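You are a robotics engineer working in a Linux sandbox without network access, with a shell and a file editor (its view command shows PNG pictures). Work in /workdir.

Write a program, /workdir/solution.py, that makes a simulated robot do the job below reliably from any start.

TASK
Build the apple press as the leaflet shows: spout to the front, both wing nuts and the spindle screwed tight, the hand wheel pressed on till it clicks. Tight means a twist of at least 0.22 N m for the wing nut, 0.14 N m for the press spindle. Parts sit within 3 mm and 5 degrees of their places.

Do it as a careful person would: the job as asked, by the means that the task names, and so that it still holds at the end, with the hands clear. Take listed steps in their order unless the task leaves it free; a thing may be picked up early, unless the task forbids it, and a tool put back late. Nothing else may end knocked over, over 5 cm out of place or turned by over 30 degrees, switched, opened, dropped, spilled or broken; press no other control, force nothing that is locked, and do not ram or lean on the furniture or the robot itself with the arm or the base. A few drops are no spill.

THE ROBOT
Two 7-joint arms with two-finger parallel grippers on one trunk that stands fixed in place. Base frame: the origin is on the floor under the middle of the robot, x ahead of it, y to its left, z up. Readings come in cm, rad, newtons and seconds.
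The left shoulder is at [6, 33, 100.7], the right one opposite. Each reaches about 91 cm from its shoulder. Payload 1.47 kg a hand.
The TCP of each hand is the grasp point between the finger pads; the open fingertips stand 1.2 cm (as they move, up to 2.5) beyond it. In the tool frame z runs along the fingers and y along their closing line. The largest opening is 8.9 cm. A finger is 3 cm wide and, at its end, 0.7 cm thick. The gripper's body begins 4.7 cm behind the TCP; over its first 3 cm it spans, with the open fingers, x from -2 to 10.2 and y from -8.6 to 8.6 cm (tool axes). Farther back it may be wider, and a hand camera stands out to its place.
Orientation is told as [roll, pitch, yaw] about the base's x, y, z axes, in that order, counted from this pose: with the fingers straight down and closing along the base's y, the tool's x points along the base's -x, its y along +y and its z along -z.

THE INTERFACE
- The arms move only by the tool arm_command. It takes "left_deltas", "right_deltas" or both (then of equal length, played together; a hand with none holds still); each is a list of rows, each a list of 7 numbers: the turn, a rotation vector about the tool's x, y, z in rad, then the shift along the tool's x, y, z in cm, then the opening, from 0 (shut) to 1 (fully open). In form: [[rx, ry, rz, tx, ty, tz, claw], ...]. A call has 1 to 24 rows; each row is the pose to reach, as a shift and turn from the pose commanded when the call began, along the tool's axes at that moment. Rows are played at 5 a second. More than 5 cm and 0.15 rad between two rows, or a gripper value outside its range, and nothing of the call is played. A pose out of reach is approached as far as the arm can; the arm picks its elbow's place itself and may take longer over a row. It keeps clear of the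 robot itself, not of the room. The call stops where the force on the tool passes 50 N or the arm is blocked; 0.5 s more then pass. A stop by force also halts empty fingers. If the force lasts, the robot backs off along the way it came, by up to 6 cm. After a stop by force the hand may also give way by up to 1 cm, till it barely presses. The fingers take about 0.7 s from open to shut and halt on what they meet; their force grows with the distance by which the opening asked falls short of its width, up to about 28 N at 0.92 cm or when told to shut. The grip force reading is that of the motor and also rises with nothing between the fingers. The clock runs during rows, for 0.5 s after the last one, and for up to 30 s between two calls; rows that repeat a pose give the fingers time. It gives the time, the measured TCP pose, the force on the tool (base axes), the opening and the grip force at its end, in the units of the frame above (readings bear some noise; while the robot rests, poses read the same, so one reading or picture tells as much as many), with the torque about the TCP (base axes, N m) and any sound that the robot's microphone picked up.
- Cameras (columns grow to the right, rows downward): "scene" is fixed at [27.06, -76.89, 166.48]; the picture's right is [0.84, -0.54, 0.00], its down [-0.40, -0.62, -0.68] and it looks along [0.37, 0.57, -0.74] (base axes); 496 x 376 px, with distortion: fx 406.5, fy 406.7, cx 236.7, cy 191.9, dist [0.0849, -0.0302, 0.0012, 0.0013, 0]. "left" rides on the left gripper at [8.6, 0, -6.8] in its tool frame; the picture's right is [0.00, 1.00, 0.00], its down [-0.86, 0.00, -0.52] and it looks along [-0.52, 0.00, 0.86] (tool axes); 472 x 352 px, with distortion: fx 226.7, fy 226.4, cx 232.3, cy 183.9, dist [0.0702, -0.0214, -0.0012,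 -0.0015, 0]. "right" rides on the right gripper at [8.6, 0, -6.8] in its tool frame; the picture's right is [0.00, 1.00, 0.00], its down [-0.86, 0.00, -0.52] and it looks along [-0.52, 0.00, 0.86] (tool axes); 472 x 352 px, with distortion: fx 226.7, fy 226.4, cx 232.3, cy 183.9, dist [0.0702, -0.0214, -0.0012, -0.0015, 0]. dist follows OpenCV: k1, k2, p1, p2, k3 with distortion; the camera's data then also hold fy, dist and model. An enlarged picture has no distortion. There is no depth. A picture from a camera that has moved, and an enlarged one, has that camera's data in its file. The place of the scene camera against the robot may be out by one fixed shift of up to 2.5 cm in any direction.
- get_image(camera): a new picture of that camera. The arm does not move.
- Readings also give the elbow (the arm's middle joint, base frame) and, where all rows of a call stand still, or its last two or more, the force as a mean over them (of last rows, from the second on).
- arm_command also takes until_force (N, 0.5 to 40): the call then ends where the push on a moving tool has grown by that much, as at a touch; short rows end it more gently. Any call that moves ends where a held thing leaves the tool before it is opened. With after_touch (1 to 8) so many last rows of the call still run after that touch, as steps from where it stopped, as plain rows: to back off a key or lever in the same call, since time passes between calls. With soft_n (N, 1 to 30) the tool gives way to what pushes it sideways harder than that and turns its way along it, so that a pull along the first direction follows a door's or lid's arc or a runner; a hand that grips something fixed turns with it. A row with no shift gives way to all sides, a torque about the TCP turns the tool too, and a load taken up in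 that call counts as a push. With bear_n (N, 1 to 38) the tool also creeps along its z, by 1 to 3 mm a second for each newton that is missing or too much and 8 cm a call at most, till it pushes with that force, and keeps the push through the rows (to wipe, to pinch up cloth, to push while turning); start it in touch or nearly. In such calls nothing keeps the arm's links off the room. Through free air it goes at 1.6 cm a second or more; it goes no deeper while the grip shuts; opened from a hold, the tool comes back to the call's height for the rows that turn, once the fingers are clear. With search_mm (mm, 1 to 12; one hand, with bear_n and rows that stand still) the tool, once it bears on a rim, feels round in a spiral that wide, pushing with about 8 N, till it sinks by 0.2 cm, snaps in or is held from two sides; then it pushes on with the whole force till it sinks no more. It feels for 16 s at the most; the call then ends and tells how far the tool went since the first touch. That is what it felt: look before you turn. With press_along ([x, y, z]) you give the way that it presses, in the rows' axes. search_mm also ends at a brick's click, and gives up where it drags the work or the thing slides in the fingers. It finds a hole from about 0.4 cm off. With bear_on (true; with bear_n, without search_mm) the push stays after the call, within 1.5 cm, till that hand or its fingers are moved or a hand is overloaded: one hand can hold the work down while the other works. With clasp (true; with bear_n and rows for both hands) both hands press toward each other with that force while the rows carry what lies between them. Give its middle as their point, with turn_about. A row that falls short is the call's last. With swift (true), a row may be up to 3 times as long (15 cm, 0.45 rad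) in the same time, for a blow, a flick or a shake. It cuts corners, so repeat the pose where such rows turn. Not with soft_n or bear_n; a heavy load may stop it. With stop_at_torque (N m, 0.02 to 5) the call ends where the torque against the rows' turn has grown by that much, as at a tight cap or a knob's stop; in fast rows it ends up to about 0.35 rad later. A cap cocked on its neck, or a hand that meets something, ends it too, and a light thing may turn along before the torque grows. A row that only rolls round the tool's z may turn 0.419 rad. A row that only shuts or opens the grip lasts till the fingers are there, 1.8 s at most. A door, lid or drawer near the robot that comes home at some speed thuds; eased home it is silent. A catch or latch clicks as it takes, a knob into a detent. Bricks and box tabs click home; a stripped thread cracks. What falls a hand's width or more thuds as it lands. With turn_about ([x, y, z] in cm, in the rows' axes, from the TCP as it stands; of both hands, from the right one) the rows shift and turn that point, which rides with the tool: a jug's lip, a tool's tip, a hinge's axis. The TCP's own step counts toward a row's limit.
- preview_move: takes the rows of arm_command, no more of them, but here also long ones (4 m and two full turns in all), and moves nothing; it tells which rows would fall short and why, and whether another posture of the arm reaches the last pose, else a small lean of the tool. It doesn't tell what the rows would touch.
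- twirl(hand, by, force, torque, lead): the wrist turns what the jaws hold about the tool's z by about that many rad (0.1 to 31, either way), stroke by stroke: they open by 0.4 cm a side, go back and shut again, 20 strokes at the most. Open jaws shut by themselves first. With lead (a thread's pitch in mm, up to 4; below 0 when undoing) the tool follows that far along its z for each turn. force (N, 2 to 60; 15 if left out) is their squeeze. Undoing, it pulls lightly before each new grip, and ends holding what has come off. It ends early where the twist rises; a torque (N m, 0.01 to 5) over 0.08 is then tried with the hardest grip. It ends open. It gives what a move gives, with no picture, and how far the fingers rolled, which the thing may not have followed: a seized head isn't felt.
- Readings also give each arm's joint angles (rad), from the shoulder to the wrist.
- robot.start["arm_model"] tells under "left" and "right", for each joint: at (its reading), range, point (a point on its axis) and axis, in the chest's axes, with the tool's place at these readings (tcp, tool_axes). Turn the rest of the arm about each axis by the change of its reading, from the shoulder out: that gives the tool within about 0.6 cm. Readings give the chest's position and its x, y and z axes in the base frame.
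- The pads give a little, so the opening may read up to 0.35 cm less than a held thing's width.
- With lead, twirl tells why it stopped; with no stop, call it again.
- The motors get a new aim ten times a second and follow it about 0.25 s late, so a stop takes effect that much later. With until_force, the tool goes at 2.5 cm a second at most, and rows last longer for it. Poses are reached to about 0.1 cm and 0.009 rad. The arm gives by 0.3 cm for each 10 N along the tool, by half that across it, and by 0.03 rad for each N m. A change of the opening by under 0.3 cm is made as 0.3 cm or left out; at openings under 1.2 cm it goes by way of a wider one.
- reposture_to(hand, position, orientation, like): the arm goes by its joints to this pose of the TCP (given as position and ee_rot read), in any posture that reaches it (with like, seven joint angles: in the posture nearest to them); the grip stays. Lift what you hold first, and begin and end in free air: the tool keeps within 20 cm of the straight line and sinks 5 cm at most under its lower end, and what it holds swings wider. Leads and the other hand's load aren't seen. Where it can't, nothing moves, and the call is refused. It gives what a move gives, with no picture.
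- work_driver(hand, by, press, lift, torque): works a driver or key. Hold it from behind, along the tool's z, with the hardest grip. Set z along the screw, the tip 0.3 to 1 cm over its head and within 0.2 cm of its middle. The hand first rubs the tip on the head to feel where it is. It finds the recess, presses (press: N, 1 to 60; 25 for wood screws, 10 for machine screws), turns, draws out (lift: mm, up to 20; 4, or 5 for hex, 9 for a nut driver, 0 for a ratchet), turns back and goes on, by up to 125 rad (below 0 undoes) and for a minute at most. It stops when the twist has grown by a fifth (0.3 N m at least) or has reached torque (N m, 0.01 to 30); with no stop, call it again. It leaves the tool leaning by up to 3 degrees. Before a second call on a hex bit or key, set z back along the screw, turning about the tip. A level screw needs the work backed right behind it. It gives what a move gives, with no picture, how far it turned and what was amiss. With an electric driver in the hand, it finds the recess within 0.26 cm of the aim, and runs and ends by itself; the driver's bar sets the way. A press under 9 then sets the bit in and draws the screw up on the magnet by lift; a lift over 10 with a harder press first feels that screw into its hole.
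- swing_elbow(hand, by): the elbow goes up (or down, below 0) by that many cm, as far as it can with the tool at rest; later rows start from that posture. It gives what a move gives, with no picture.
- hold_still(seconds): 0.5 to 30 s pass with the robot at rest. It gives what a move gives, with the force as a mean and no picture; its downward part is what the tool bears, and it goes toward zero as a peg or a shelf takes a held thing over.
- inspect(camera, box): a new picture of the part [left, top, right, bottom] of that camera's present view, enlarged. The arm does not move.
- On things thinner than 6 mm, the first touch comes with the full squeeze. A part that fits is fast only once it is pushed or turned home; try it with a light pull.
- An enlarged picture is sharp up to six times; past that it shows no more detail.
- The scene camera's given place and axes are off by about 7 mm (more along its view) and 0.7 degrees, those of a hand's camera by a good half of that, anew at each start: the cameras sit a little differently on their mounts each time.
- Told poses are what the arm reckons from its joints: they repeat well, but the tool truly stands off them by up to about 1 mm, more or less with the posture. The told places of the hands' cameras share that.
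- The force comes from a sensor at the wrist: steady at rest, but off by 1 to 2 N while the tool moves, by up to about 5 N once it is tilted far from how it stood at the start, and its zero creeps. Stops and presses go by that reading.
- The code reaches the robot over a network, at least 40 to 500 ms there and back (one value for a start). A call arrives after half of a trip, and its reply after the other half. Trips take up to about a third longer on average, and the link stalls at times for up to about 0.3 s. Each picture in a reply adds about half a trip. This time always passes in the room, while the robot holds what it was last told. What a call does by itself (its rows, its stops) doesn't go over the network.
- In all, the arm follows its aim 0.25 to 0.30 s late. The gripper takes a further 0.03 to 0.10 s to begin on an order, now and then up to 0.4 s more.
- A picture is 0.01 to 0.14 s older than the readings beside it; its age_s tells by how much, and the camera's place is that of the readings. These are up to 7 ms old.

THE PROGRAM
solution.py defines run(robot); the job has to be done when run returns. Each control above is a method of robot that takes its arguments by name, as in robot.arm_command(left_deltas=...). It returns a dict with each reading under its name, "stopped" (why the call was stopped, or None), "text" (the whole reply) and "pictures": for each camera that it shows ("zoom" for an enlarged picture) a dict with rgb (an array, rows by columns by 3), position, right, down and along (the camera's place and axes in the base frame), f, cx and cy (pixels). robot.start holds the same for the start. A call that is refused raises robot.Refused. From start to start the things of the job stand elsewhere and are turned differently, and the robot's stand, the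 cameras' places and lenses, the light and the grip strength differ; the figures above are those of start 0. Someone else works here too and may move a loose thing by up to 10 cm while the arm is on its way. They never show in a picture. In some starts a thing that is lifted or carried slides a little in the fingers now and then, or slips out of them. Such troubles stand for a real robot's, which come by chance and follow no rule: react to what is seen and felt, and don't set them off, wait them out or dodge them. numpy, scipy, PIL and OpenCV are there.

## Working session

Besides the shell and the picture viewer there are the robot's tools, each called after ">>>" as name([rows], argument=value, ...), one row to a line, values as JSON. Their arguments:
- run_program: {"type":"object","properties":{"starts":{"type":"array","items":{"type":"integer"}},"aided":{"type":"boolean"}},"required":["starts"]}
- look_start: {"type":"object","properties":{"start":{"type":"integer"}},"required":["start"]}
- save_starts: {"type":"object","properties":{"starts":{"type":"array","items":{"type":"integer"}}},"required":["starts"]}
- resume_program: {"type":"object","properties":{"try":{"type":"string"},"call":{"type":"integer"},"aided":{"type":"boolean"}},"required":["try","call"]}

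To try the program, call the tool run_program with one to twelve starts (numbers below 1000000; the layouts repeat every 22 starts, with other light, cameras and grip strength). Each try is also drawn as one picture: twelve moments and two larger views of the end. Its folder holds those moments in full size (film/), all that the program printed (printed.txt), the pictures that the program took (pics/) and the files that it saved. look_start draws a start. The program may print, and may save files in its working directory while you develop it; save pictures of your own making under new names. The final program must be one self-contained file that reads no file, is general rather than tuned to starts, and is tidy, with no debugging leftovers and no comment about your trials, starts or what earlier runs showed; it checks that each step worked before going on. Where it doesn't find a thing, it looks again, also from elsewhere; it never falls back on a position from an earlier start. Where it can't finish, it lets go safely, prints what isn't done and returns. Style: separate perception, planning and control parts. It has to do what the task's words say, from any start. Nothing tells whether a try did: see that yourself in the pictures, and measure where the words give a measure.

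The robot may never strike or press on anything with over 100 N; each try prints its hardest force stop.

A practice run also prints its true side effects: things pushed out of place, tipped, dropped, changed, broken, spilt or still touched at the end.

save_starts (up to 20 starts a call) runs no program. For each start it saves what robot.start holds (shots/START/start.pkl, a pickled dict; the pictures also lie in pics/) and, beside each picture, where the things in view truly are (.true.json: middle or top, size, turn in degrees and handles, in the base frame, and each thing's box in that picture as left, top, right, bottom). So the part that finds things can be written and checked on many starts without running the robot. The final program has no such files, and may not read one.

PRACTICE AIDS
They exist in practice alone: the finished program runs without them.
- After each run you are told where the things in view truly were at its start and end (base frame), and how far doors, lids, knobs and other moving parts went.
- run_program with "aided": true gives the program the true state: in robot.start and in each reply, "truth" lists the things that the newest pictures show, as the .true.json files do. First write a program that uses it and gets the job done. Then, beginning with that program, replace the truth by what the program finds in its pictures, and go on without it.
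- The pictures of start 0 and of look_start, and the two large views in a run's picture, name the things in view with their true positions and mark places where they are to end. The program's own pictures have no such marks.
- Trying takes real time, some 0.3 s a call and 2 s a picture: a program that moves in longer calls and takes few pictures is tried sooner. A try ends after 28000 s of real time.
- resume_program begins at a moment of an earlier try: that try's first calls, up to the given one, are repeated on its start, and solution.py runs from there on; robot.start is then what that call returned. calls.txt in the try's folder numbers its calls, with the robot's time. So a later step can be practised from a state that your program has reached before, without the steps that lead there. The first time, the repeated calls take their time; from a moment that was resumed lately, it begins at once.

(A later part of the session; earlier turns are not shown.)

```bash
cd /workdir && ./sm 041 && python3 tools/ends.py 041 && W=200 ./lg 041_start45 | tail -30
```

```text
== 041_start31
nudges 2 seeks 0 tight 2 snap 1
[739] compare pan [-0.11 -0.09] y0.2 true [-0.04 -0.03]; disc [-0.04 -0.07] y0.2 true [0. -0.]; hoop [-0.02 -0.] y1.1 true [0. -0.]; plate [-0.02 0.18] y-0.0 true [0.02 0.1]
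== 041_start33
[173] arm_command {} -> stops so far: 1, the hardest at 60 N | stopped in row 13 (left hand): the force on the tool passed its limit at 60 N
[174] hold_still {'seconds': 1.0} -> stops so far: 1, the hardest at 60 N
[175] arm_command {} -> stops so far: 1, the hardest at 60 N
[176] arm_command {} -> stops so far: 1, the hardest at 60 N
[177] arm_command {} -> stops so far: 1, the hardest at 60 N
nudges 3 seeks 0 tight 2 snap 1
[774] compare pan [-0.02 0.02] y0.2 true [-0.01 0.09]; disc [-0.02 0.06] y1.2 true [-0.08 0.11]; hoop [0.05 0.13] y-0.3 true [0.02 0.1]; plate [0.05 0.11] y0.0 true [0.11 0.08]
== 041_start45
nudges 1 seeks 0 tight 0 snap 0
[243] compare pan [0.04 -0.08] y0.6 true [0. -0.01]; disc [0.07 -0.04] y0.4 true [0. 0.]
== 041_start47
nudges 3 seeks 0 tight 2 snap 1
[735] compare pan [0.13 0.03] y-0.2 true [0.2 0.04]; disc [0.08 0.01] y-0.3 true [0.21 0.06]; hoop [0.04 0.05] y-0.0 true [0.12 0.08]; plate [0.05 0.16] y-0.0 true [0.02 0.1]
041_start31 pan 0.05 +0; disc 0.00 +0; hoop 0.00 +1; plate 0.10; beam 0.00 +0 ; staves(8) max 0.12 mean 0.07 tilt 0; spacers [0.04 0.1 ]
041_start33 pan 0.09 -1; disc 0.14 +0; hoop 0.10 +0; plate 0.14; beam 0.10 +0 ; staves(8) max 0.21 mean 0.16 tilt 0; spacers [0.2  0.03]
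041_start45 pan 0.01 +0; disc 0.00 +0; hoop 44.55 -16; plate 47.55; beam 58.73 +83 ; staves(8) max 31.97 mean 7.15 tilt 0; spacers [ 7.74 19.97]
041_start47 pan 0.21 +1; disc 0.22 +1; hoop 0.14 +0; plate 0.10; beam 0.10 +0 ; staves(8) max 0.24 mean 0.20 tilt 0; spacers [0.03 0.03]
[333] routable stave c1.4 right w0.8 t8>8 [53.08 19.19 74.62] y-86.2 t0.0 -> [62.92 -20.6 76.32] y-37.8 t0.0 disc
[337] refit stave sup 0.99 n105 [0.053 -0.028 0.] [-0. -0. -0.2] err [0.04 0.06 0.07] yaw -0.4 
[342] grasp stave sup 0.95 n96 tool-frame [-0.028 -0.003 0.001] [0.01 -0.06 -0.07] w 0.8 err [0.05 -0.01 0.09] yaw -0.3 
[346] grasp stave sup 0.83 n78 tool-frame [-0.003 -0.008 0.] [0.03 -0.01 -0.16] w 0.8 err [0. 0.02 0.06] yaw 0.4 
[347] refit disc sup 0.84 n316 [0.013 0.015 -0.001] [0. 0. -0.04] err [0.04 -0.01 0.02] yaw 0.2 
[349] {'until_force': 5.0} -> stopped in row 22 (right hand): TOUCH
[349] lower stave proud -0.02 [0.076 0.034 -0.017] [0.16 -0.1 0.2] [0.4 -0.3 0.5] [0.02 0.08 -0.01] err [0.1 0.04 -0.04] yaw 0.4 
[352] refit stave sup 0.90 n80 [0.047 0.01 0.] [-0. 0. 0.17] err [0.08 0.03 0.07] yaw 0.3 
[352] fit_part misfit [0.047 0.01 0.] [-0. 0. 0.17]
[352] SNAPSHOT stave_5
[352] ===== stave 6 cpu 107
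[352] routable stave c1.6 right w0.8 t8>8 [59.81 14.97 74.62] y-86.2 t0.0 -> [69.81 -19.72 76.32] y52.2 t0.0 disc
[356] refit stave sup 0.97 n105 [0.009 0.052 0.] [0. -0. 0.05] err [0.02 0.02 0.07] yaw -0.2 
[361] grasp stave sup 0.95 n74 tool-frame [0.011 -0.012 -0.001] [0.04 0.04 -0.33] w 0.8 err [-0.02 0.05 0.03] yaw 0.1 
[366] grasp stave sup 0.90 n74 tool-frame [0.001 0.003 -0.001] [-0. 0.02 0.1] w 0.8 err [0.02 0.02 -0.08] yaw -0.1 
[367] refit disc sup 0.88 n296 [0.036 -0.012 -0.022] [-0. 0. 0.03] err [0.08 -0.03 0.] yaw 0.2 
[369] {'until_force': 5.0} -> stopped in row 21 (right hand): TOUCH
[369] lower stave proud 0.00 [0.056 0.029 0.001] [0.04 -0.23 -0.26] [0.5 -0.1 0.2] [0.02 0.07 -0.01] err [-0.01 -0. -0.05] yaw -0.1 
[372] refit stave sup 0.96 n105 [0.045 0.042 0.] [0. -0. -0.07] err [-0.01 0.01 0.05] yaw 0.1 
[372] fit_part misfit [0.045 0.042 0.] [0. -0. -0.07]
[372] SNAPSHOT stave_6
[372] ===== stave 7 cpu 112
[372] TROUBLE Trouble('no way to move the stave') ['bring:2348', 'carry:2341', 'g:2745', 'routable:1506']
[372] ===== stave 7 cpu 114
[372] TROUBLE Trouble('no way to move the stave') ['bring:2348', 'carry:2341', 'g:2745', 'routable:1506']
[372] ===== stave 7 cpu 116
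[372] TROUBLE Trouble('no way to move the stave') ['bring:2348', 'carry:2341', 'g:2745', 'routable:1506']
[372] ===== stave 7 cpu 117
[372] TROUBLE Trouble('no way to move the stave') ['bring:2348', 'carry:2341', 'g:2745', 'routable:1506']
[372] END SystemExit() ['run:2794', 'go_on:2604', 'attempt:2589', 'work_on:2764']
```

```bash
cd /workdir && W=220 ./lg 041_start33 | grep -n -B22 -A14 "60 N" | head -80
```

```text
24-[96] have spindle [66.48 -33.12 74.58] y-134.2 t81.5 
25-[96] have nut [53.73 -40.58 74.03] y99.9 t0.0 
26-[96] have nut [54.44 -26.35 74.93] y-0.7 t90.0 
27-[96] ===== base within reach cpu 49
28-[96] routable beam c0.1 left w3.4 t0>0 [57.86 -8.81 74.03] y-91.1 t0.0 -> [66. 48. 74.03] y0.0 t0.0 None
29-[102] refit beam sup 0.77 n255 [0.009 -0.032 0.] [-0. 0. 0.03] err [-0.03 -0.04 0.03] yaw -0.1 
30-[107] grasp beam sup 0.74 n122 tool-frame [-0.023 -0. -0.] [-0.01 -0.03 0.04] w 3.38 err [-0.02 0.03 0.05] yaw -0.1 
31-[112] grasp beam sup 0.75 n122 tool-frame [-0.01 -0.003 -0.] [-0.01 -0.05 -0.] w 3.38 err [0.01 0. -0.01] yaw -0.0 
32-[114] {'until_force': 5.0} -> stopped in row 9 (left hand): TOUCH
33-[114] lower beam proud 0.01 [-0.013 0.004 0.011] [-0.01 -0.03 -0.02] [-0.1 0. -4.] [0. -0.08 -0.03] err [-0.01 0. 0.04] yaw -0.0 
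34-[117] refit beam sup 0.83 n255 [0.036 0.046 0.] [0. 0. -0.08] err [0.04 0.05 0.03] yaw -0.1 
35-[121] refit base sup 0.72 n338 [0.007 -0.064 0.] [0. -0. -0.11] err [0.02 -0.05 0.08] yaw -0.4 
36-[130] refit base sup 0.68 n340 [-0.041 -0.098 0.] [0. 0. -0.53] err [0.05 -0.01 0.08] yaw 0.3 
37-[135] refit base sup 0.78 n444 [-0.033 -0.09 0.] [-0. -0. 0.27] err [0.02 -0.1 0.08] yaw 0.6 
38-[144] refit base sup 0.74 n472 [-0.296 -0.084 0.] [0. 0. 1.65] err [-0.03 -0.03 0.08] yaw -0.4 
39-[149] refit base sup 0.71 n346 [0.016 0.02 0.] [0. 0. -0.16] err [-0.02 -0.01 0.08] yaw -0.6 
40-[158] refit base sup 0.70 n348 [-0.002 -0.033 0.] [0. 0. -0.15] err [0.04 0.01 0.08] yaw -0.2 
41-[158] SNAPSHOT base_within_reach
42-[158] ===== juice pan cpu 57
43-[158] routable pan c6.1 left w0.5 t8>8 [77.69 16.31 74.03] y100.6 t0.0 -> [63.64 -9.49 75.32] y-81.2 t0.0 base
44-[163] refit pan sup 0.86 n489 [0.018 -0.062 0.] [-0. 0. 0.6] err [-0.02 -0.04 0.03] yaw 0.2 
45-[168] grasp pan sup 0.79 n233 tool-frame [0.025 -0.013 -0.015] [0.1 -0.11 0.19] w 0.3 err [0. -0.08 0.02] yaw 0.0 
46:[173] {} -> stops so far: 1, the hardest at 60 N | stopped in row 13 (left hand): the force on the tool passed its limit at 60 N (the readings are from after the stop); the commanded pose is now the measured one
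47-[173] NOT ARRIVED left [64.17 -1.79 87.03] y175.2 t175.0 [0.541 -0.006 -5.532] [0.12 2.34 -1.28] q0 [0.393 0.995 0.459 0.604 -0.321 1.709 -2.595] q [0.335 1.011 0.449 0.833 -0.344 1.442 -2.564] ik (array([[0.517, 1.114, 
48:[174] hold_still {'seconds': 1.0} -> stops so far: 1, the hardest at 60 N
49:[175] {} -> stops so far: 1, the hardest at 60 N
50:[176] {} -> stops so far: 1, the hardest at 60 N
51:[177] {} -> stops so far: 1, the hardest at 60 N
52:[178] {} -> stops so far: 1, the hardest at 60 N
53:[179] {'until_force': 5.0} -> stops so far: 1, the hardest at 60 N | stopped in row 23 (left hand): TOUCH
54:[180] {} -> stops so far: 1, the hardest at 60 N
55:[181] {} -> stops so far: 1, the hardest at 60 N
56:[182] {} -> stops so far: 1, the hardest at 60 N
57:[183] {} -> stops so far: 1, the hardest at 60 N
58:[185] {} -> stops so far: 1, the hardest at 60 N
59-[186] study pan True [77.02 19.64 74.03] y99.3 t0.0
60-[186] look_near pan lacks 0
61-[186] ===== juice pan cpu 63
62-[186] routable pan c2.2 left w0.5 t8>8 [77.02 19.64 74.03] y99.3 t0.0 -> [63.64 -9.49 75.32] y-81.2 t0.0 base
63:[187] {} -> stops so far: 1, the hardest at 60 N
64:[188] {} -> stops so far: 1, the hardest at 60 N
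65:[189] {} -> stops so far: 1, the hardest at 60 N
66-[190] refit pan sup 0.80 n600 [0.034 0.005 0.] [-0. 0. 0.01] err [0.03 0.01 0.03] yaw 0.4 
67:[191] {} -> stops so far: 1, the hardest at 60 N
68:[192] {'until_force': 8.0} -> stops so far: 1, the hardest at 60 N
69:[193] {} -> stops so far: 1, the hardest at 60 N
70:[194] {} -> stops so far: 1, the hardest at 60 N
71-[195] grasp pan sup 0.59 n271 tool-frame [-0.184 -0.016 0.148] [0.12 0.94 1.36] w 0.3 err [0.06 0.05 0.45] yaw 0.8 (true tilt 4)
72:[196] {} -> stops so far: 1, the hardest at 60 N
73:[197] {} -> stops so far: 1, the hardest at 60 N
74:[198] {} -> stops so far: 1, the hardest at 60 N
75:[199] {} -> stops so far: 1, the hardest at 60 N
76-[200] grasp pan sup 0.57 n271 tool-frame [-0.002 -0.002 0.006] [0.05 0.04 0.04] w 0.3 err [-0.03 -0.13 0.47] yaw 0.7 (true tilt 4)
77-[201] refit base sup 0.75 n100 [-0.049 0.059 0.001] [0. 0. 0.05] err [-0.01 0.07 0.08] yaw -0.1 
78:[202] {} -> stops so far: 1, the hardest at 60 N
79:[203] {'until_force': 5.0} -> stops so far: 1, the hardest at 60 N | stopped in row 23 (left hand): TOUCH
80-[203] lower pan proud -0.10 [-0.013 0.033 -0.101] [-0.42 -0.04 -0.2] [-0.6 0.3 -0.8] [-0.03 -0.12 -0.04] err [-0.11 0.07 -0.08] yaw -0.3 
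81:[204] {} -> stops so far: 1, the hardest at 60 N
82:[205] {} -> stops so far: 1, the hardest at 60 N
83-[206] refit pan sup 0.78 n601 [0.035 -0.023 0.] [-0. 0. -0.08] err [-0.06 0. 0.02] yaw -0.2 
84-[206] fit_part misfit [0.035 -0.023 0.] [-0. -0. -0.08]
85:[207] {} -> stops so far: 1, the hardest at 60 N
86:[208] {} -> stops so far: 1, the hardest at 60 N
87:[209] {} -> stops so far: 1, the hardest at 60 N
88-[210] refit base sup 0.70 n675 [0.057 -0.091 0.] [0. 0. 0.01] err [0.04 -0.02 0.08] yaw -0.1 
89-[210] compare pan [-0.06 -0.02] y-0.1 true [-0.04 0.09]
90-[210] SNAPSHOT juice_pan
91-[210] ===== basket disc cpu 66
92-[210] routable disc c1.3 right w3.2 t15>15 [81.07 -36.43 74.03] y168.8 t0.0 -> [63.56 -9.38 75.72] y-171.2 t0.0 pan
93:[211] {} -> stops so far: 1, the hardest at 60 N
94:[212] {} -> stops so far: 1, the hardest at 60 N
95:[213] reposture_to {'hand': 'left'} -> stops so far: 1, the hardest at 60 N
96:[214] hold_still {'seconds': 0.6} -> stops so far: 1, the hardest at 60 N
97:[215] {} -> stops so far: 1, the hardest at 60 N
98:[216] {} -> stops so far: 1, the hardest at 60 N
99:[217] {} -> stops so far: 1, the hardest at 60 N
100-[218] refit disc sup 0.80 n414 [-0.018 -0.061 0.] [-0. 0. -0.03] err [-0.04 0. 0.03] yaw -0.2 
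101:[219] {} -> stops so far: 1, the hardest at 60 N
102:[220] {'until_force': 8.0} -> stops so far: 1, the hardest at 60 N
103:[221] {} -> stops so far: 1, the hardest at 60 N
```

```bash
cd /workdir && sed -n 166,182p runs/041_start33/calls.txt | cut -c1-260; grep -n "^\[17[0-5]\]" runs/041_start33/log.txt | cut -c1-700; ls runs/041_start33 | head -20; ls runs/041_start33/film
```

```text
166 402.8 s arm_command
167 404.4 s arm_command
168 404.5 s inspect
169 410.8 s arm_command
170 412.2 s arm_command
171 417.7 s arm_command
172 422.0 s arm_command
173 425.1 s arm_command
174 426.6 s hold_still
175 429.5 s arm_command
176 434.9 s arm_command
177 438.9 s arm_command
178 441.4 s arm_command
179 446.6 s arm_command
180 448.3 s arm_command
181 450.8 s arm_command
182 453.6 s arm_command
79:[173] arm_command {} -> stops so far: 1, the hardest at 60 N | stopped in row 13 (left hand): the force on the tool passed its limit at 60 N (the readings are from after the stop); the commanded pose is now the measured one
80:[173] NOT ARRIVED left [64.17 -1.79 87.03] y175.2 t175.0 [ 0.541 -0.006 -5.532] [ 0.12  2.34 -1.28] q0 [ 0.393  0.995  0.459  0.604 -0.321  1.709 -2.595] q [ 0.335  1.011  0.449  0.833 -0.344  1.442 -2.564] ik (array([[ 0.517,  1.114,  0.009,  0.737,  0.035,  1.412, -2.735]]), array([ True]))
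81:[173] TROUBLE Trouble('the left hand did not arrive: stopped in row 13 (left hand): the force on the tool passed its limit at 60 N (the readings are from after the stop); the commanded pose is now the measured one') ['_travel:1971', 'go:1853', 'pass_through:2738', 'pass_through:1848']
82:[174] hold_still {'seconds': 1.0} -> stops so far: 1, the hardest at 60 N
83:[175] arm_command {} -> stops so far: 1, the hardest at 60 N
calls.txt
film
film.png
full.txt
log.txt
o0102_fit_beam.jpg
o0107_held_beam.jpg
o0112_held_beam.jpg
o0117_fit_beam.jpg
o0121_fit_base.jpg
o0130_fit_base.jpg
o0135_fit_base.jpg
o0144_fit_base.jpg
o0149_fit_base.jpg
o0158_fit_base.jpg
o0163_fit_pan.jpg
o0168_held_pan.jpg
o0190_fit_pan.jpg
o0195_held_pan.jpg
o0200_held_pan.jpg
00_0s.png
01_51s.png
02_103s.png
03_198s.png
04_337s.png
05_522s.png
06_730s.png
07_1023s.png
08_1266s.png
09_1648s.png
10_1995s.png
11_2382s.png
```

```bash
cd /workdir && cat src/f_planning.py
```

```text
# ======================================================================================
# Planning: grips, places and routes
# ======================================================================================

FAR = 3.0
LEAST_CLEARANCE = 0.12
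TRANSIT_CLEARANCE = 1.3
HOVER = 1.5
LOOSE_HEIGHT = 8.0
LAST_TURN = 1.0


class Trouble(Exception):
    """Something did not go as planned; the step may be tried again."""


class Lost(Trouble):
    """A thing is not where it was thought to be."""

    def __init__(self, thing, how="is not where it was"):
        super().__init__("the %s %s" % (thing.kind.name, how))
        self.thing = thing


@dataclass
class Scene:
    """What is known of the room: the table's height and outline, and the things on it."""
    level: float = 74.0
    table: Solid = None
    things: list = field(default_factory=list)

    def of(self, name, placed=None):
        return [t for t in self.things if t.kind.name == name and placed in (None, t.placed)]

    def one(self, name):
        if not self.of(name):
            raise Trouble("the %s is missing" % name)
        return self.of(name)[0]

    def lacks(self, kind):
        return kind.count - len(self.of(kind.name))

    def guests(self, host):
        """All that stands in or on a thing."""
        return [guest for thing in self.things if thing.host is host for guest in [thing] + self.guests(thing)]

    def move(self, thing, pose):
        """Gives a thing a new pose, and takes its guests along."""
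        change = pose @ inv(thing.pose)
        for moved in [thing] + self.guests(thing):
            moved.pose = change @ moved.pose


def clearance(balls, obstacles, level=-np.inf):
    """Per set of balls, the least distance to the obstacles and the table, up to FAR."""
    flat = balls.reshape(-1, 4)
    if not len(flat):
        return np.zeros(balls.shape[:-2])
    centres, radii = flat[:, :3], flat[:, 3]
    least = np.minimum(FAR, centres[:, 2] - radii - level)
    low, high = (centres - radii[:, None]).min(0), (centres + radii[:, None]).max(0)
    for shape, pose in obstacles:
        middle = apply(pose, shape.middle)
        if np.linalg.norm(middle - np.clip(middle, low, high)) > shape.extent + FAR:
            continue
        local = apply(inv(pose), centres)
        near = np.flatnonzero((np.abs(local - shape.middle) - shape.half).max(1) - radii < least)
        if len(near):
            least[near] = np.minimum(least[near], shape.distance(local[near]) - radii[near])
    return least.reshape(balls.shape[:-1]).min(-1)


def hand_with(opening, load=None):
    """The balls of the hand and of what it holds; `load` is (shape, its pose in the tool frame)."""
    balls = hand_balls(round(min(opening, FULL_OPENING), 1))
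    if load is None:
        return balls
    points = apply(load[1], thinned(load[0].points, 400))
    return np.vstack([balls, np.pad(points, ((0, 0), (0, 1)))])


@dataclass
class Grip:
    """The tool's pose in a part's frame while the jaws are shut on one of its sites."""
    tool: np.ndarray
    site: Site
    cost: float


@functools.lru_cache(None)
def grips_of(name):
    kind, grips = KINDS[name], []
    for site in kind.sites:
        steps = int(site.askew / (7.5 * DEG) + 0.01)
        for tilt, (rank, depth), offset in itertools.product(
                7.5 * DEG * np.arange(-steps, steps + 1), enumerate(site.depths), site.offsets):
            tool = (site.at @ turn(y=tilt) @ shift(-np.sign(tilt) * offset, 0, fingertip(site.width) - depth)
                    @ turn(y=PI))
            balls = carried(tool, hand_with(site.width + 0.5))
            if (tilt or not offset) and clearance(balls, [(kind.shape, EYE)]) > LEAST_CLEARANCE:
                grips += [Grip(tool @ flip, site, site.cost + 0.5 * rank + abs(offset)) for flip in turns(2)]
    return grips


@dataclass
class Berth:
    """A pose in which a part stays put. It goes in and out along the vertical, over the length `entry`.

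    `host` is the thing that fixes that pose, and `upright` asks for a tool that points straight down.
    A part that is let go leaning falls into the pose `fallen`.
    """
    pose: np.ndarray
    entry: float = 0.0
    host: Thing = None
    upright: bool = False
    fallen: np.ndarray = None

    @property
    def rest(self):
        return self.pose if self.fallen is None else self.fallen


@dataclass
class Hold:
    """How a hand takes a part from a berth or leaves it there; the open hand comes and goes along `away`."""
    hand: str
    grip: Grip
    tool: np.ndarray
    joints: np.ndarray
    opening: float
    away: np.ndarray

    @property
    def part(self):
        return self.tool @ inv(self.grip.tool)

    @property
    def standoff(self):
        return shift(*self.away) @ self.tool


class Holds:
    """All the ways in which the hands reach a part in one berth. Collisions are checked on demand."""

    STANDOFF = 5.0

    def __init__(self, arms, scene, thing, berth, banned=()):
        self.arms, self.level, self.berth = arms, scene.level, berth
        self.others, self.itself = bodies(scene.things, [thing]), [(thing.kind.shape, berth.pose)]
        self.grips = grips_of(thing.kind.name)
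        tools = berth.pose @ np.array(thing.kind.twins)[:, None] @ np.array([g.tool for g in self.grips])
        index = np.tile(np.arange(len(self.grips)), len(thing.kind.twins))
        tools = tools.reshape(-1, 4, 4)
        tilt = np.arccos(np.clip(-tools[:, 2, 2], -1, 1))
        sight = np.arccos(-(tools @ CAMERA_MOUNT)[:, 2, 2].clip(-1, 1))
        cost = (np.array([g.cost for g in self.grips])[index] + 0.5 * (tilt / (30 * DEG)) ** 2
                + 2.0 * ramp(sight, 40 * DEG, 80 * DEG))
        keep = np.flatnonzero(tilt < (2.5 if berth.upright else 62) * DEG)
        columns = []
        for number, (hand, arm) in enumerate(arms.items()):
            joints, good = arm.solve(tools[keep])
            for tool in (tool for other, tool in banned if other == hand):
                good &= (np.abs(tools[keep] - tool)[:, :3].max(1) > (0.7, 0.7, 0.1, 2.0)).any(1)
            raised = joints.copy()
            raised[good], good[good] = arm.solve(shifted(tools[keep][good], UP * (berth.entry + 3.0)), joints[good])
            good &= np.abs(raised - joints).max(1) < 0.3 + 0.06 * berth.entry
            _, headroom = arm.solve(shifted(tools[keep][good], UP * (berth.entry + 10.0)), raised[good])
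            rows = keep[good]
            strain = np.maximum(arm.strain(joints[good]), arm.strain(raised[good])) + 1.5 * ~headroom
            columns.append((number * len(self.grips) + index[rows], tools[rows], joints[good], cost[rows] + strain))
        self.keys, self.tools, self.joints, self.costs = (np.concatenate(c) for c in zip(*columns))
        self.checked = {}

    def cheapest(self):
        """Per pair of hand and grip: the least cost that is not yet ruled out, and the row that has it."""
        costs, rows = np.full(len(self.arms) * len(self.grips), np.inf), np.zeros(len(self.arms) * len(self.grips), int)
        order = np.argsort(-self.costs, kind="stable")
        costs[self.keys[order]], rows[self.keys[order]] = self.costs[order], order
        return costs, rows

    def check(self, row):
        """The hold of a row, or None if the hand would touch something; the row's cost is brought up to date."""
        if row not in self.checked:
            self.checked[row], extra = self._checked(row)
            self.costs[row] += extra
        return self.checked[row]

    def _checked(self, row):
        number, index = divmod(self.keys[row], len(self.grips))
        hand, grip, tool, joints = list(self.arms)[number], self.grips[index], self.tools[row], self.joints[row]
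        arm, width = self.arms[hand], grip.site.width
        rises = np.arange(0, self.berth.entry + HOVER, 0.7)[:, None] * UP
        shut = carried(shifted(tool, rises), hand_with(width))
        if (clearance(shut[0], self.others, self.level) < LEAST_CLEARANCE
                or clearance(arm.forearm(joints[None]), self.others, self.level)[0] < 0.5):
            return None, np.inf
        room = clearance(shut, self.others).min()
        if room < LEAST_CLEARANCE:
            return None, np.inf
        best, cost = None, np.inf
        ways = [-tool[:3, 2]] + ([UP, unit(UP - tool[:3, 2])] if tool[2, 2] > -0.99 else [])
        for (rank, play), (turned, way) in itertools.product(enumerate((2.4, 1.4, 0.7)), enumerate(ways)):
            least = 0.35 * rank + 0.3 * turned
            if least >= cost:
                continue
            opening, away = min(width + play, FULL_OPENING), self.STANDOFF * way
            balls = carried(shifted(tool, np.linspace(0, 1, 8)[:, None] ** 1.3 * away), hand_with(opening))
            side = min(room, clearance(balls, self.others).min())
            value = least + 2.5 * ramp(side, 0.9, LEAST_CLEARANCE)
            if (value < cost and min(side, clearance(balls, self.itself, self.level).min()) > LEAST_CLEARANCE
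                    and reaches_along(arm, joints, tool, away)):
                best, cost = Hold(hand, grip, tool, joints, opening, away), value
        return best, cost

    def best(self):
        """The cheapest hold that is free."""
        while len(self.costs) and np.isfinite(self.costs.min()):
            row = np.argmin(self.costs)
            if row in self.checked:
                return self.checked[row]
            self.check(row)
        return None


def reaches_along(arm, joints, tool, offset):
    """Whether the arm can shift the tool by an offset without a great change of posture."""
    ends, good = arm.solve(shifted(tool, offset), joints)
    return good[0] and np.abs(ends[0] - joints).max() < 0.15 + 0.06 * np.linalg.norm(offset)


def room_at(arm, postures, balls, obstacles, floor):
    """Per posture, the clearance of the hand and the forearm."""
    tools = arm.chain(postures)[0]
    return clearance(np.concatenate([carried(tools, balls), arm.forearm(postures)], 1), obstacles, floor)


def swing_is_free(arm, first, last, balls, obstacles, floor):
    """Whether all joints can turn at once from one posture to another."""
    count = 3 + int(np.abs(last - first) @ (65, 65, 55, 55, 35, 35, 14) / 1.5)
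    postures = np.linspace(first, last, count)
    return all(room_at(arm, part, balls, obstacles, floor).min() > TRANSIT_CLEARANCE
               for part in (postures[count // 2:][:1], postures[::6], postures))


@dataclass
class Move:
    """One hand takes a part from one berth to another without changing its grip."""
    take: Hold
    leave: Hold
    source: Berth
    target: Berth
    cost: float


def direct_move(source, target, limit=np.inf):
    """The cheapest move between two sets of holds, if one costs less than the limit."""
    while True:
        (first, first_rows), (second, second_rows) = source.cheapest(), target.cheapest()
        total = first + second
        keys = np.argsort(total)[:12]
        if total[keys[0]] >= limit:
            return None
        rows = first_rows[keys[0]], second_rows[keys[0]]
        if rows[0] in source.checked and rows[1] in target.checked:
            return Move(source.checked[rows[0]], target.checked[rows[1]], source.berth, target.berth, total[keys[0]])
        for key in keys[total[keys] < min(limit, total[keys[0]] + 0.5)]:
            if source.check(first_rows[key]):
                target.check(second_rows[key])


class Planner:
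    """Chooses grips, places for a change of grip, and routes through the scene."""

    GOOD_COST, REGRIP_COST = 7.0, 4.5

    def __init__(self, arms, scene):
        self.arms, self.scene, self.banned = arms, scene, []

    def holds(self, thing, berth):
        return Holds(self.arms, self.scene, thing, berth, self.banned)

    def berth_of(self, thing):
        """Where a part is now, and how far it has to rise to come free."""
        points, others = apply(thing.pose, thing.kind.shape.points), bodies(self.scene.things, [thing])
        lowest = points[:, 2].min()
        tops = [solid.corners @ pose[2, :3] + pose[2, 3] for shape, pose in others for solid in shape.solids
                if solid.distance(apply(inv(pose), points[points[:, 2] < lowest + 0.3])).min() < 0.1]
        return Berth(thing.pose, max([0.0] + [top.max() - lowest for top in tops]), thing.host)

    def spots(self, thing, keep_out=(), per_turn=2):
        """Free berths on the table, or in its holder, where a part can be set down; the roomiest first."""
        scene, kind, found = self.scene, thing.kind, []
        others = bodies(scene.things, [thing]) + list(keep_out)
        cells = lattice(2.0, 100, 100, 0) + UP * scene.level
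        radii = np.array([np.linalg.norm(cells[:, :2] - arm.shoulder[:2], axis=1) for arm in self.arms.values()])
        keep = (radii.min(0) < 70) & (scene.table.distance(cells) < -0.5)
        cells, radii = cells[keep], radii[:, keep]
        for stance, period, lean in [(*entry, None) for entry in kind.steady] + [(EYE, 2 * PI, lean) for lean in kind.tipped]:
            for yaw in np.arange(0, max(period, 0.1) - 0.01, min(max(period, 0.1), PI / 6)):
                pose = turn(z=yaw) @ stance
                middle = apply(pose, kind.shape.middle)
                pose = shift(-middle[0], -middle[1]) @ pose
                points = apply(pose, thinned(kind.shape.points, 120)) + cells[:, None]
                room = clearance(np.pad(points, ((0, 0), (0, 0), (0, 1))), others)
                inside = scene.table.distance(points.reshape(-1, 3)).reshape(len(cells), -1).max(1) < 0
                around = clearance(np.pad(cells + 3 * UP, ((0, 0), (0, 1)), constant_values=5.0)[:, None], others)
                travel = np.linalg.norm(cells - thing.middle, axis=1)
                for radius in radii:
                    cost = (2 * ramp(room, FAR, 1.0) + 0.2 * (FAR - around) + 0.012 * travel
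                            + ramp(np.abs(radius - 58), 4, 12) + np.where(inside & (room > 1.0) & (radius < 70), 0, np.inf))
                    for _ in range(per_turn):
                        k = np.argmin(cost)
                        if np.isfinite(cost[k]):
                            rest = shift(*cells[k]) @ pose
                            found.append((cost[k], Berth(rest) if lean is None else Berth(rest @ lean, fallen=rest)))
                        cost[np.linalg.norm(cells - cells[k], axis=1) < 9] = np.inf
        for host, pose in sockets(kind, scene.of("holder")):
            if host is not thing.host:
                depth = apply(host.pose, host.kind.shape.points)[:, 2].max() - pose[2, 3]
                found.append((0.5, Berth(pose, depth, host)))
        return sorted(found, key=lambda entry: entry[0])

    def routable(self, thing, plan):
        """The move that `plan` gives, planned anew till the loaded hand has a route for it."""
        for _ in range(12):
            move = plan()
            if move is None:
                break
            arm, grip, holds = self.arms[move.take.hand], move.take.grip, (move.take, move.leave)
            balls = hand_with(grip.site.width, (thing.kind.shape, inv(grip.tool)))
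            poses = [shift(z=berth.entry + HOVER) @ hold.tool for hold, berth in zip(holds, (move.source, move.target))]
            ends = [(pose, arm.solve(pose, hold.joints)[0][0], balls) for hold, pose in zip(holds, poses)]
            try:
                self.route(move.take.hand, *ends, [thing])
                return move
            except Trouble:
                self.ban(holds[np.argmax([end[1][3] for end in ends])])
        raise Trouble("no way to move the " + thing.kind.name)

    def ban(self, hold):
        self.banned.append((hold.hand, hold.tool))

    @contextlib.contextmanager
    def on_trial(self, hold):
        """Bans a hold if there is trouble with it."""
        try:
            yield
        except Trouble:
            self.ban(hold)
            raise

    def easiest(self, things, goal):
        """Which of several equal parts is the easiest to bring to the goal."""
        if len(things) == 1:
            return things[0]
        target, best, cost = self.holds(things[0], goal), None, np.inf
        for thing in things:
            move = direct_move(self.holds(thing, self.berth_of(thing)), target, cost)
            if move:
                best, cost = thing, move.cost
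        return best or min(things, key=lambda t: np.linalg.norm(t.middle - goal.pose[:3, 3]))

    def next_move(self, thing, goal):
        """The first move of the cheapest way to the goal that has at most two changes of grip."""
        source, target = self.holds(thing, self.berth_of(thing)), self.holds(thing, goal)
        best = direct_move(source, target)
        cost = best.cost if best else np.inf
        if cost < self.GOOD_COST or not source.best() or not target.best():
            return best
        onward, reached = [], []
        for price, berth in self.spots(thing):
            stop = self.holds(thing, berth)
            allowed = cost - price - self.REGRIP_COST
            rest = stop if berth.fallen is None else self.holds(thing, Berth(berth.fallen))
            second = direct_move(rest, target, allowed)
            first = direct_move(source, stop, allowed - (second.cost if second else 0))
            if first and second:
                best, cost = first, first.cost + second.cost + price + self.REGRIP_COST
            elif first or second:
                (reached if first else onward).append(((first or second).cost + price, rest if first else stop, first))
            if cost < 1.5 * self.GOOD_COST + self.REGRIP_COST and len(onward) + len(reached) > 8:
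                break
        reached, onward = (sorted(stops, key=lambda entry: entry[0])[:20] for stops in (reached, onward))
        for (before, stop, first), (after, next_stop, _) in itertools.product(reached, onward):
            middle = direct_move(stop, next_stop, cost - before - after - 2 * self.REGRIP_COST)
            if middle:
                best, cost = first, before + after + middle.cost + 2 * self.REGRIP_COST
        return best

    def move_aside(self, thing, keep_out):
        """A move that puts a part on a free spot of the table, away from the given bodies."""
        source, best, cost = self.holds(thing, self.berth_of(thing)), None, np.inf
        for price, berth in self.spots(thing, keep_out)[:60]:
            lying = tilt_of(berth.rest) > 0.5
            move = direct_move(source, self.holds(thing, berth), cost - price - 3 * lying)
            if move:
                best, cost = move, move.cost + price + 3 * lying
        return best

    def turning_hold(self, thing, seat, site=0):
        """A hold from straight above on one of a screw's sites, which stays free while the screw goes down to its seat."""
        drop = thing.pose[2, 3] - seat[2, 3]
        holds = self.holds(thing, Berth(shift(z=-drop) @ thing.pose, drop, upright=True))
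        centred = np.array([grip.site is thing.kind.sites[site] and abs(grip.tool[2, 2]) > 0.999 for grip in holds.grips])
        holds.costs[~centred[holds.keys % len(holds.grips)]] = np.inf
        for number, arm in enumerate(self.arms.values()):
            rows = holds.keys // len(holds.grips) == number
            rolled, good = arm.solve(holds.tools[rows] @ turn(z=LAST_TURN), holds.joints[rows])
            holds.costs[rows] += arm.strain(rolled) + 5.0 * ~good
        hold = holds.best()
        if hold is None:
            raise Trouble("no hold from which to turn the " + thing.kind.name)
        return replace(hold, tool=shift(z=drop) @ hold.tool)

    def free_ground(self, hand, tool, balls, but):
        """A tool pose just over a free part of the table, leaning as the tool does now, and its posture."""
        scene, arm = self.scene, self.arms[hand]
        low = carried(tool, balls)
        height = tool[2, 3] - (low[:, 2] - low[:, 3]).min() + scene.level + 2 * HOVER
        cells = lattice(4.0, 100, 100, 0) + UP * height
        cells = cells[scene.table.distance(cells) < -7]
        poses = np.vstack([shifted(spin @ shift(*-tool[:3, 3]) @ tool, cells) for spin in turns(6)])
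        joints, good = arm.solve(poses)
        poses, joints = poses[good], joints[good]
        lowered, good = arm.solve(shifted(poses, -3 * HOVER * UP), joints)
        room = np.where(good, room_at(arm, lowered, balls, bodies(scene.things, but), -np.inf), 0)
        if not (room > 1.0).any():
            raise Trouble("no free place on the table")
        k = np.argmin(np.where(room > 1.0, arm.strain(joints) - room + 0.02 * np.linalg.norm((poses - tool)[:, :3, 3], axis=1), np.inf))
        return poses[k], joints[k]

    def exits(self, arm, end, later_balls, obstacles, floor, margins):
        """Ends of straight ways from a pose to where the later balls, too, are in free air, as (length, pose, joints).

        The ways keep the first of the margins that any of them can keep.
        """
        def is_free(pose):
            return clearance(carried(pose, later_balls), obstacles, floor) > TRANSIT_CLEARANCE + 0.1

        @functools.cache
        def course(number):
            poses = shifted(tool, lengths[:, None] * ways[number])
            postures, good = arm.solve(poses, joints)
            room = clearance(np.concatenate([carried(poses, balls), arm.forearm(postures)], 1), obstacles, self.scene.level)
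            return poses, postures, np.where(good & (np.abs(np.diff(postures, axis=0, prepend=[joints])).max(1) < 0.15), room, -np.inf)

        (tool, joints, balls), lengths = end, np.arange(1.0, 25)
        inward = unit((arm.shoulder - tool[:3, 3]) * (1, 1, 0))
        ways = unit([UP, UP + 0.35 * inward, UP - tool[:3, 2], UP + inward, -tool[:3, 2], 0.3 * UP + inward]
                    + [(x, y, 1) for x, y in polygon(0.2, 8)])
        start = clearance(carried(tool, balls), obstacles, self.scene.level)
        found = [(0.0, tool, joints)] if is_free(tool) else []
        for margin, numbers in itertools.product(margins, (range(6), range(6, len(ways)))):
            for number in numbers:
                poses, postures, room = course(number)
                good = np.logical_and.accumulate(room > min(margin, start - 0.08)) & (room > TRANSIT_CLEARANCE + 0.1)
                found += [(lengths[k] + 0.8 * number, poses[k], postures[k]) for k in (1, 3, 6, 9, 13, 17, 22)
                          if good[k] and is_free(poses[k])]
            if found:
                break
        return sorted(found, key=lambda entry: entry[0])

    def route(self, hand, start, goal, but=()):
        """A straight way out, postures to swing through, and the pose from which the goal is reached straight.

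        Start and goal are each given as (tool pose, joints, balls of the hand). If it can, the route stays above all
        loose things, wherever they may stand by now.
        """
        arm, obstacles = self.arms[hand], bodies(self.scene.things, but)
        balls = start[2] if start[2] is goal[2] else np.vstack([start[2], goal[2]])
        for floor in (self.scene.level + LOOSE_HEIGHT, self.scene.level):
            outs = self.exits(arm, start, balls, obstacles, floor, (0.8, 0.4, LEAST_CLEARANCE, -0.4))
            ins = self.exits(arm, goal, balls, obstacles, floor, (0.8, 0.4, LEAST_CLEARANCE))
            for out, into in sorted(itertools.product(outs, ins), key=lambda pair: pair[0][0] + pair[1][0])[:300]:
                if swing_is_free(arm, out[2], into[2], balls, obstacles, floor):
                    return out[1], [out[2], into[2]], into[1]
            for out, into in itertools.product(outs[::-1][:4], ins[::-1][:4]):
                high = (out[2] + into[2]) / 2
                high[1:6] = -0.35, 0, 1.9, 0, 1.2
                if all(swing_is_free(arm, end[2], high, balls, obstacles, floor) for end in (out, into)):
                    return out[1], [out[2], high, into[2]], into[1]
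        raise Trouble("no free route for the %s hand" % hand)

    def viewpoints(self, hand, point, distance, balls):
        """Free tool poses from which the hand's camera looks at a point, as (cost, yaw, pose, joints)."""
        arm, poses, views = self.arms[hand], [], []
        for yaw, bearing, lean in itertools.product(np.arange(0, 360, 20) * DEG, np.arange(0, 360, 90) * DEG, (0, 15, 30)):
            if lean or not bearing:
                camera = turn(z=yaw + bearing) @ turn(x=lean * DEG) @ turn(z=-bearing) @ FLIP
                poses.append(shift(*point) @ camera @ shift(z=-distance) @ inv(CAMERA_MOUNT))
                views.append((lean, yaw))
        poses = np.array(poses)
        joints, good = arm.solve(poses)
        good[good] = room_at(arm, joints[good], balls, bodies(self.scene.things), self.scene.level + LOOSE_HEIGHT) > 2.5
        costs = arm.strain(joints) + np.array(views)[:, 0] / 25
        return sorted(((costs[k], views[k][1], poses[k], joints[k]) for k in np.flatnonzero(good)), key=lambda e: e[0])


def posts_of(base):
    return apply(base, [(-POST_X, 0, 0), (POST_X, 0, 0)])


def dragged(base, post, offset):
    """The poses of the base while one post is pulled along; the other post trails behind it."""
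    posts, poses = posts_of(base), []
    for lead in np.linspace(posts[post], posts[post] + offset, 2 + int(np.linalg.norm(offset)))[1:]:
        posts[1 - post], posts[post] = lead + 2 * POST_X * unit(posts[1 - post] - lead), lead
        across = posts[1] - posts[0]
        poses.append(shift(*posts.mean(0)) @ turn(z=np.arctan2(across[1], across[0])))
    return poses


class Walk:
    """Plans how the base is pulled, post by post, to where a hand can work straight down on all its screws."""

    ROD_REACH, MIDDLE_REACH = 66.0, 63.5

    def __init__(self, planner):
        self.planner, self.scene, self.base = planner, planner.scene, planner.scene.one("base")
        rim = self.base.kind.shape.solids[0].outline
        rim = np.vstack([spread(a, b, 1.0) for a, b in zip(rim, np.roll(rim, -1, axis=0))])
        self.rim = np.column_stack([rim, np.full(len(rim), 1.0), np.zeros(len(rim))])
        self.target = self.base.pose

    def shortfall(self, poses):
        """How much farther out the base stands than is comfortable."""
        shoulders = np.array([arm.shoulder[:2] for arm in self.planner.arms.values()])
        places = poses[..., None, :2, 3] + np.array([[-POST_X], [0], [POST_X]]) * poses[..., None, :2, 0]
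        radii = np.linalg.norm(places[..., None, :] - shoulders, axis=-1).min(-1)
        return (radii - (self.ROD_REACH, self.MIDDLE_REACH, self.ROD_REACH)).max(-1)

    def room(self, poses, things):
        return clearance(carried(np.array(poses), self.rim), bodies(things, [self.base]))

    def next_pull(self, base, things, lengths):
        """The post to pull next and how far, as long a step as the things in the way allow."""
        errors = posts_of(self.target) - posts_of(base)
        sizes, least = np.linalg.norm(errors, axis=1), min(0.5, self.room([base], things)[0] - 0.1)
        for post, length in itertools.product(np.argsort(-sizes), lengths):
            offset = unit(errors[post]) * min(length, sizes[post])
            if sizes[post] > 0.8 and self.room(dragged(base, post, offset), things).min() > least:
                return post, offset
        return None

    def plan(self):
        """Chooses where the base is to stand, and gives the poses through which it passes."""
        base, fixed = self.base.pose, [t for t in self.scene.things if not t.kind.sites]
        steps = lattice(1.0, 22, 12, 9)
        poses = shifted(np.array([base @ turn(z=10 * DEG * k) for k in range(-9, 10)])[steps[:, 2].astype(int) + 9],
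                        steps * (1, 1, 0))
        costs = np.linalg.norm(steps * (1, 1, 2.5), axis=1) + 8 * np.maximum(self.shortfall(poses) + 0.7, 0)
        order = np.argsort(costs)[:1500]
        poses, costs = poses[order], costs[order]
        rims = carried(poses, self.rim)[..., :3]
        overhang = self.scene.table.distance(rims.reshape(-1, 3)).reshape(len(poses), -1).max(1)
        costs += np.where((overhang < 1.0) & (self.room(poses, fixed) > 1.5), 0, np.inf)
        for thing in self.scene.things:
            costs += ramp(self.room(poses, [thing]), 2.5, 1.5) * (0.6 * thing.kind.shape.extent if thing.kind.name != "beam" else 0)
        for k in np.argsort(costs)[:30]:
            self.target, way = poses[k], [base]
            while len(way) < 120 and (pull := self.next_pull(way[-1], fixed, (3.0, 1.5))):
                way += dragged(way[-1], *pull)
            if gap(way[-1], self.target)[0] < 1.2:
                return way
        self.target = base
        return [base]

    def hold(self, post, offset):
        """A hold on a post from which the arm can pull it by the offset."""
        holds = self.planner.holds(self.base, Berth(self.base.pose))
        near = np.linalg.norm((holds.tools[:, :3, 3] - posts_of(self.base.pose)[post])[:, :2], axis=1) < POST_X
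        holds.costs[~near] = np.inf
        holds.costs += 0.8 * np.abs(holds.tools[:, :3, 0] @ unit(offset))
        while hold := holds.best():
            arm = self.planner.arms[hold.hand]
            balls = carried(shifted(hold.tool, np.linspace(0, 1, 6)[:, None] * offset), hand_with(hold.opening))
            if (reaches_along(arm, hold.joints, hold.tool, offset) and reaches_along(arm, hold.joints, hold.tool, offset + hold.away)
                    and clearance(balls, holds.others).min() > 1.0
                    and clearance(carried(hold.tool, hand_with(hold.opening)[hand_with(hold.opening)[:, 3] > 0]), holds.itself) > 0.8):
                return hold
            holds.costs[np.argmin(holds.costs)] = np.inf
        raise Trouble("no hold on a post of the base")
```

```bash
cd /workdir && cat src/g_control.py
```

```text
# ======================================================================================
# Control: moving the hands
# ======================================================================================

FAST, STEADY, SLOW, CREEP = 3.0, 1.0, 0.35, 0.1
ROW_TURN, ROWS_PER_CALL = 0.11, 22
HARDEST_GRIP, SNUG = 28.0, 0.08
DOWN = turn(y=PI)


def line(start, goal, step):
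    """Poses on the straight way between two poses, at most `step` apart."""
    distance, angle = gap(start, goal)
    count = int(max(distance / step, angle / ROW_TURN)) + 1
    return [blend(start, goal, (k + 1) / count) for k in range(count)]


def outward(x, y, z, tilt):
    """A tool pose with the camera on the far side and the fingers tilted away from the robot."""
    return shift(x, y, z) @ turn(z=PI) @ turn(y=tilt) @ DOWN


class Hand:
    """One arm with its gripper and camera.

    `aim` is the pose last commanded, `load` the thing that the hand holds, `grasp` that thing's pose in it,
    `span` the opening with which it was taken, and `tare` the twist read just before the jaws shut.
    """

    def __init__(self, robot, readings, sounds, name, arm):
        self.robot, self.readings, self.sounds, self.name, self.arm = robot, readings, sounds, name, arm
        self.lens = {key: value for key, value in robot.start["pictures"][name].items() if key != "rgb"}
        self.mount, self.balance = CAMERA_MOUNT, 1.0
        self.aim, self.claw = self.pose, 1.0
        self.load, self.grasp, self.span, self.tare = None, EYE, 0.0, 0.0
        self.rest = outward(40, 1.5 * arm.shoulder[1], 112, 25 * DEG)

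    def read(self, key):
        return np.array(self.readings[self.name + "_" + key], float)

    @property
    def pose(self):
        return frame(self.read("position"), Rotation.from_euler("xyz", self.read("ee_rot")).as_matrix().T) @ DOWN

    @property
    def joints(self):
        return self.read("joint angles")

    @property
    def width(self):
        return float(self.read("grip_width"))

    @property
    def balls(self):
        return hand_with(self.width, (self.load.kind.shape, self.grasp) if self.load else None)

    def call(self, control, **arguments):
        """Calls a control of the robot and keeps its readings. Gives why it was stopped, or None."""
        try:
            reply = getattr(self.robot, control)(**arguments)
        except self.robot.Refused as refusal:
            raise Trouble("%s was refused: %s" % (control, refusal))
        self.readings.update(reply)
        self.sounds.append(str(reply.get("heard", "")))
        if self.load:
            self.load.pose = self.pose @ self.grasp
            if "left the tool" in (reply["stopped"] or "") or self.width < 0.8 * self.span - 0.1:
                self.aim = self.pose
                raise Lost(self.load, "slipped")
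        return reply["stopped"]

    def rows(self, steps, **guards):
        """Plays rows of (turn, shift), and rests at the last."""
        rows = [[*map(float, step), self.claw] for step in steps]
        return self.call("arm_command", **{self.name + "_deltas": rows + 2 * rows[-1:]}, **guards)

    def follow(self, poses, **guards):
        """Leads the tool through poses, one a row. Gives why it was stopped, or None."""
        for first in range(0, len(poses), ROWS_PER_CALL):
            path = np.array([self.aim, *poses[first:first + ROWS_PER_CALL]])
            stopped = self.rows([(*rotvec(step), *step[:3, 3]) for step in inv(self.aim) @ path[1:]], **guards)
            if stopped:
                way = [pose for a, b in zip(path, path[1:]) for pose in [a, *line(a, b, 0.05)]]
                self.aim = min(way, key=lambda pose: np.linalg.norm((pose - self.pose)[:3, 3])) if guards else self.pose
                return stopped
            self.aim = path[-1]
        return None

    def pass_through(self, poses):
        """Follows poses in free air, checks that the last is reached, and corrects the reckoned aim by it."""
        stopped = self.follow(poses)
        miss = inv(self.aim) @ self.pose
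        shifts, angles = (error - np.clip(error, -grain, grain) for error, grain in ((miss[:3, 3], 0.08), (rotvec(miss), 0.006)))
        self.aim = self.aim @ shift(*shifts) @ turn(*angles)
        if stopped or gap(self.pose, poses[-1])[0] > 1.0:
            raise Trouble("the %s hand did not arrive: %s" % (self.name, stopped or "out of reach"))

    def go(self, goal, step=STEADY):
        distance, angle = gap(self.aim, goal)
        if distance > 0.03 or angle > 0.003:
            self.pass_through(line(self.aim, goal, step))

    def feel(self, goal, step, force):
        """Moves toward a pose till something is touched, and tells whether it was."""
        return self.follow(line(self.aim, goal, step), until_force=force) is not None

    def seek(self, force, width):
        """Bears down, and feels round in a spiral (mm wide) till the load sinks in."""
        self.rows([np.zeros(6)], bear_n=force, search_mm=width, press_along=(-self.aim[2, :3]).tolist())
        self.aim = self.pose

    def twirl(self, angle, lead):
        """Turns a screw stroke by stroke, and tells whether it came to a stop. The jaws end open."""
        stopped = self.call("twirl", hand=self.name, by=angle, lead=lead, torque=SNUG, force=HARDEST_GRIP)
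        self.aim, self.claw = self.pose, self.width / FULL_OPENING
        return stopped is not None

    def twist(self, torque):
        """Rolls the shut hand slowly clockwise, and tells whether what it holds took the torque."""
        backward = max(0.0, self.tare - self.read("ft_torque")[2])
        rows = [(0, 0, LAST_TURN * (k + 1) / ROWS_PER_CALL, 0, 0, 0) for k in range(ROWS_PER_CALL)]
        stopped = self.rows(rows, stop_at_torque=float(torque + backward))
        self.aim = self.pose
        return "torque grew" in (stopped or "")

    def relax(self):
        """Stops pushing: the aim goes to where the tool is."""
        if gap(self.aim, self.pose)[0] > 0.15:
            self.follow(line(self.aim, self.pose, SLOW))

    def swing(self, first, last):
        """Leads the tool along the way that it takes when all joints turn at once between two postures."""
        tools = self.arm.chain(np.linspace(first, last, 21))[0]
        steps = np.array([gap(a, b) for a, b in zip(tools, tools[1:])])
        count = 2 + int(1.25 * 20 * (steps / (FAST, ROW_TURN)).max())
        shares = np.linspace(0, 1, count + 1)[1:, None]
        self.pass_through(self.arm.chain(first + (last - first) * (shares - 0.04 * np.sin(2 * PI * shares)))[0])

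    def take_posture(self, pose, joints):
        angles = Rotation.from_matrix((pose @ DOWN)[:3, :3]).as_euler("xyz")
        self.call("reposture_to", hand=self.name, position=pose[:3, 3].tolist(), orientation=angles.tolist(), like=joints.tolist())
        self.call("hold_still", seconds=0.6)
        self.aim = pose if gap(pose, self.pose)[0] < 0.2 else self.pose

    def open_to(self, opening):
        claw = float(np.clip(opening / FULL_OPENING, 0, 1))
        if abs(claw - self.claw) > 0.01:
            self.claw = claw
            self.rows([np.zeros(6)])

    def shut(self):
        self.tare = self.read("ft_torque")[2]
        self.open_to(0)

    def picture(self, box):
        return self.robot.inspect(camera=self.name, box=[int(side) for side in box])["pictures"]["zoom"]

    def view_of(self, picture, tool, opening, distance=48.0):
        return View(picture, tool @ self.mount, [(finger_screen(round(opening, 1)), tool)], self.balance, distance)

    def pixels(self, points):
        """Where points lie in the camera's whole, distorted picture."""
        p = apply(inv(self.pose @ self.mount), points)
        flat = np.clip(p[:, :2] / np.maximum(p[:, 2:], 1.0), -1.2, 1.2)
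        squares, (k1, k2) = (flat ** 2).sum(1, keepdims=True), self.lens["dist"][:2]
        return flat * (1 + k1 * squares + k2 * squares ** 2) * self.lens["f"] + (self.lens["cx"], self.lens["cy"])

    def look(self, points, margin=1.0):
        """An enlarged view that takes in the points, as far as the camera sees them."""
        pixels, size = self.pixels(points), np.array(self.robot.start["pictures"][self.name]["rgb"].shape[1::-1])
        distance = max(5.0, apply(inv(self.pose @ self.mount), np.mean(points, axis=0))[2])
        border = margin * self.lens["f"] / distance
        low, high = np.clip(pixels.min(0) - border, 0, size), np.clip(pixels.max(0) + border, 0, size)
        half = size * np.clip(((high - low) / size).max(), 1 / 6, 1) / 2
        centre = np.clip((low + high) / 2, half, size - half)
        return self.view_of(self.picture([*centre - half, *centre + half]), self.pose, self.width, distance)


class Mover:
    """Moves the hands about the scene, one at a time, while the other rests at its side."""

    def __init__(self, robot):
        self.readings, self.sounds = dict(robot.start), []
        chest = frame(robot.start["chest position"], robot.start["chest axes"])
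        arms = {name: Arm(robot.start["arm_model"][name], chest) for name in ("right", "left")}
        self.hands = {name: Hand(robot, self.readings, self.sounds, name, arm) for name, arm in arms.items()}
        self.scene = Scene()
        self.planner = Planner(arms, self.scene)

    def heard_snap(self):
        return any("snap" in sound or "click" in sound for sound in self.sounds)

    def unfold(self):
        """Brings both arms to rest, in the kind of posture that the planner reckons with."""
        for hand in self.hands.values():
            hand.take_posture(hand.rest, hand.arm.solve(hand.rest)[0][0])

    def rest(self, hand):
        if gap(hand.pose, hand.rest)[0] > 3:
            self._travel(hand, hand.rest, hand.arm.solve(hand.rest)[0][0])

    def travel(self, hand, goal, joints=None, opening=None):
        """Goes through free air to a pose, and on the way sets the fingers of an empty hand."""
        for other in self.hands.values():
            if other is not hand:
                self.rest(other)
        self._travel(hand, goal, hand.arm.solve(goal, joints)[0][0], opening)

    def _travel(self, hand, goal, joints, opening=None):
        arriving = hand.balls if opening is None else hand_with(opening)
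        out, postures, into = self.planner.route(hand.name, (hand.aim, hand.joints, hand.balls), (goal, joints, arriving), [hand.load])
        hand.go(out, STEADY if hand.load else 2 * STEADY)
        if opening is not None:
            hand.claw = min(1.0, opening / FULL_OPENING)
        for first, last in zip(postures, postures[1:]):
            hand.swing(first, last)
        if np.abs(hand.joints - postures[-1]).max() > 0.5:
            hand.take_posture(into, postures[-1])
        hand.go(goal, STEADY)
```

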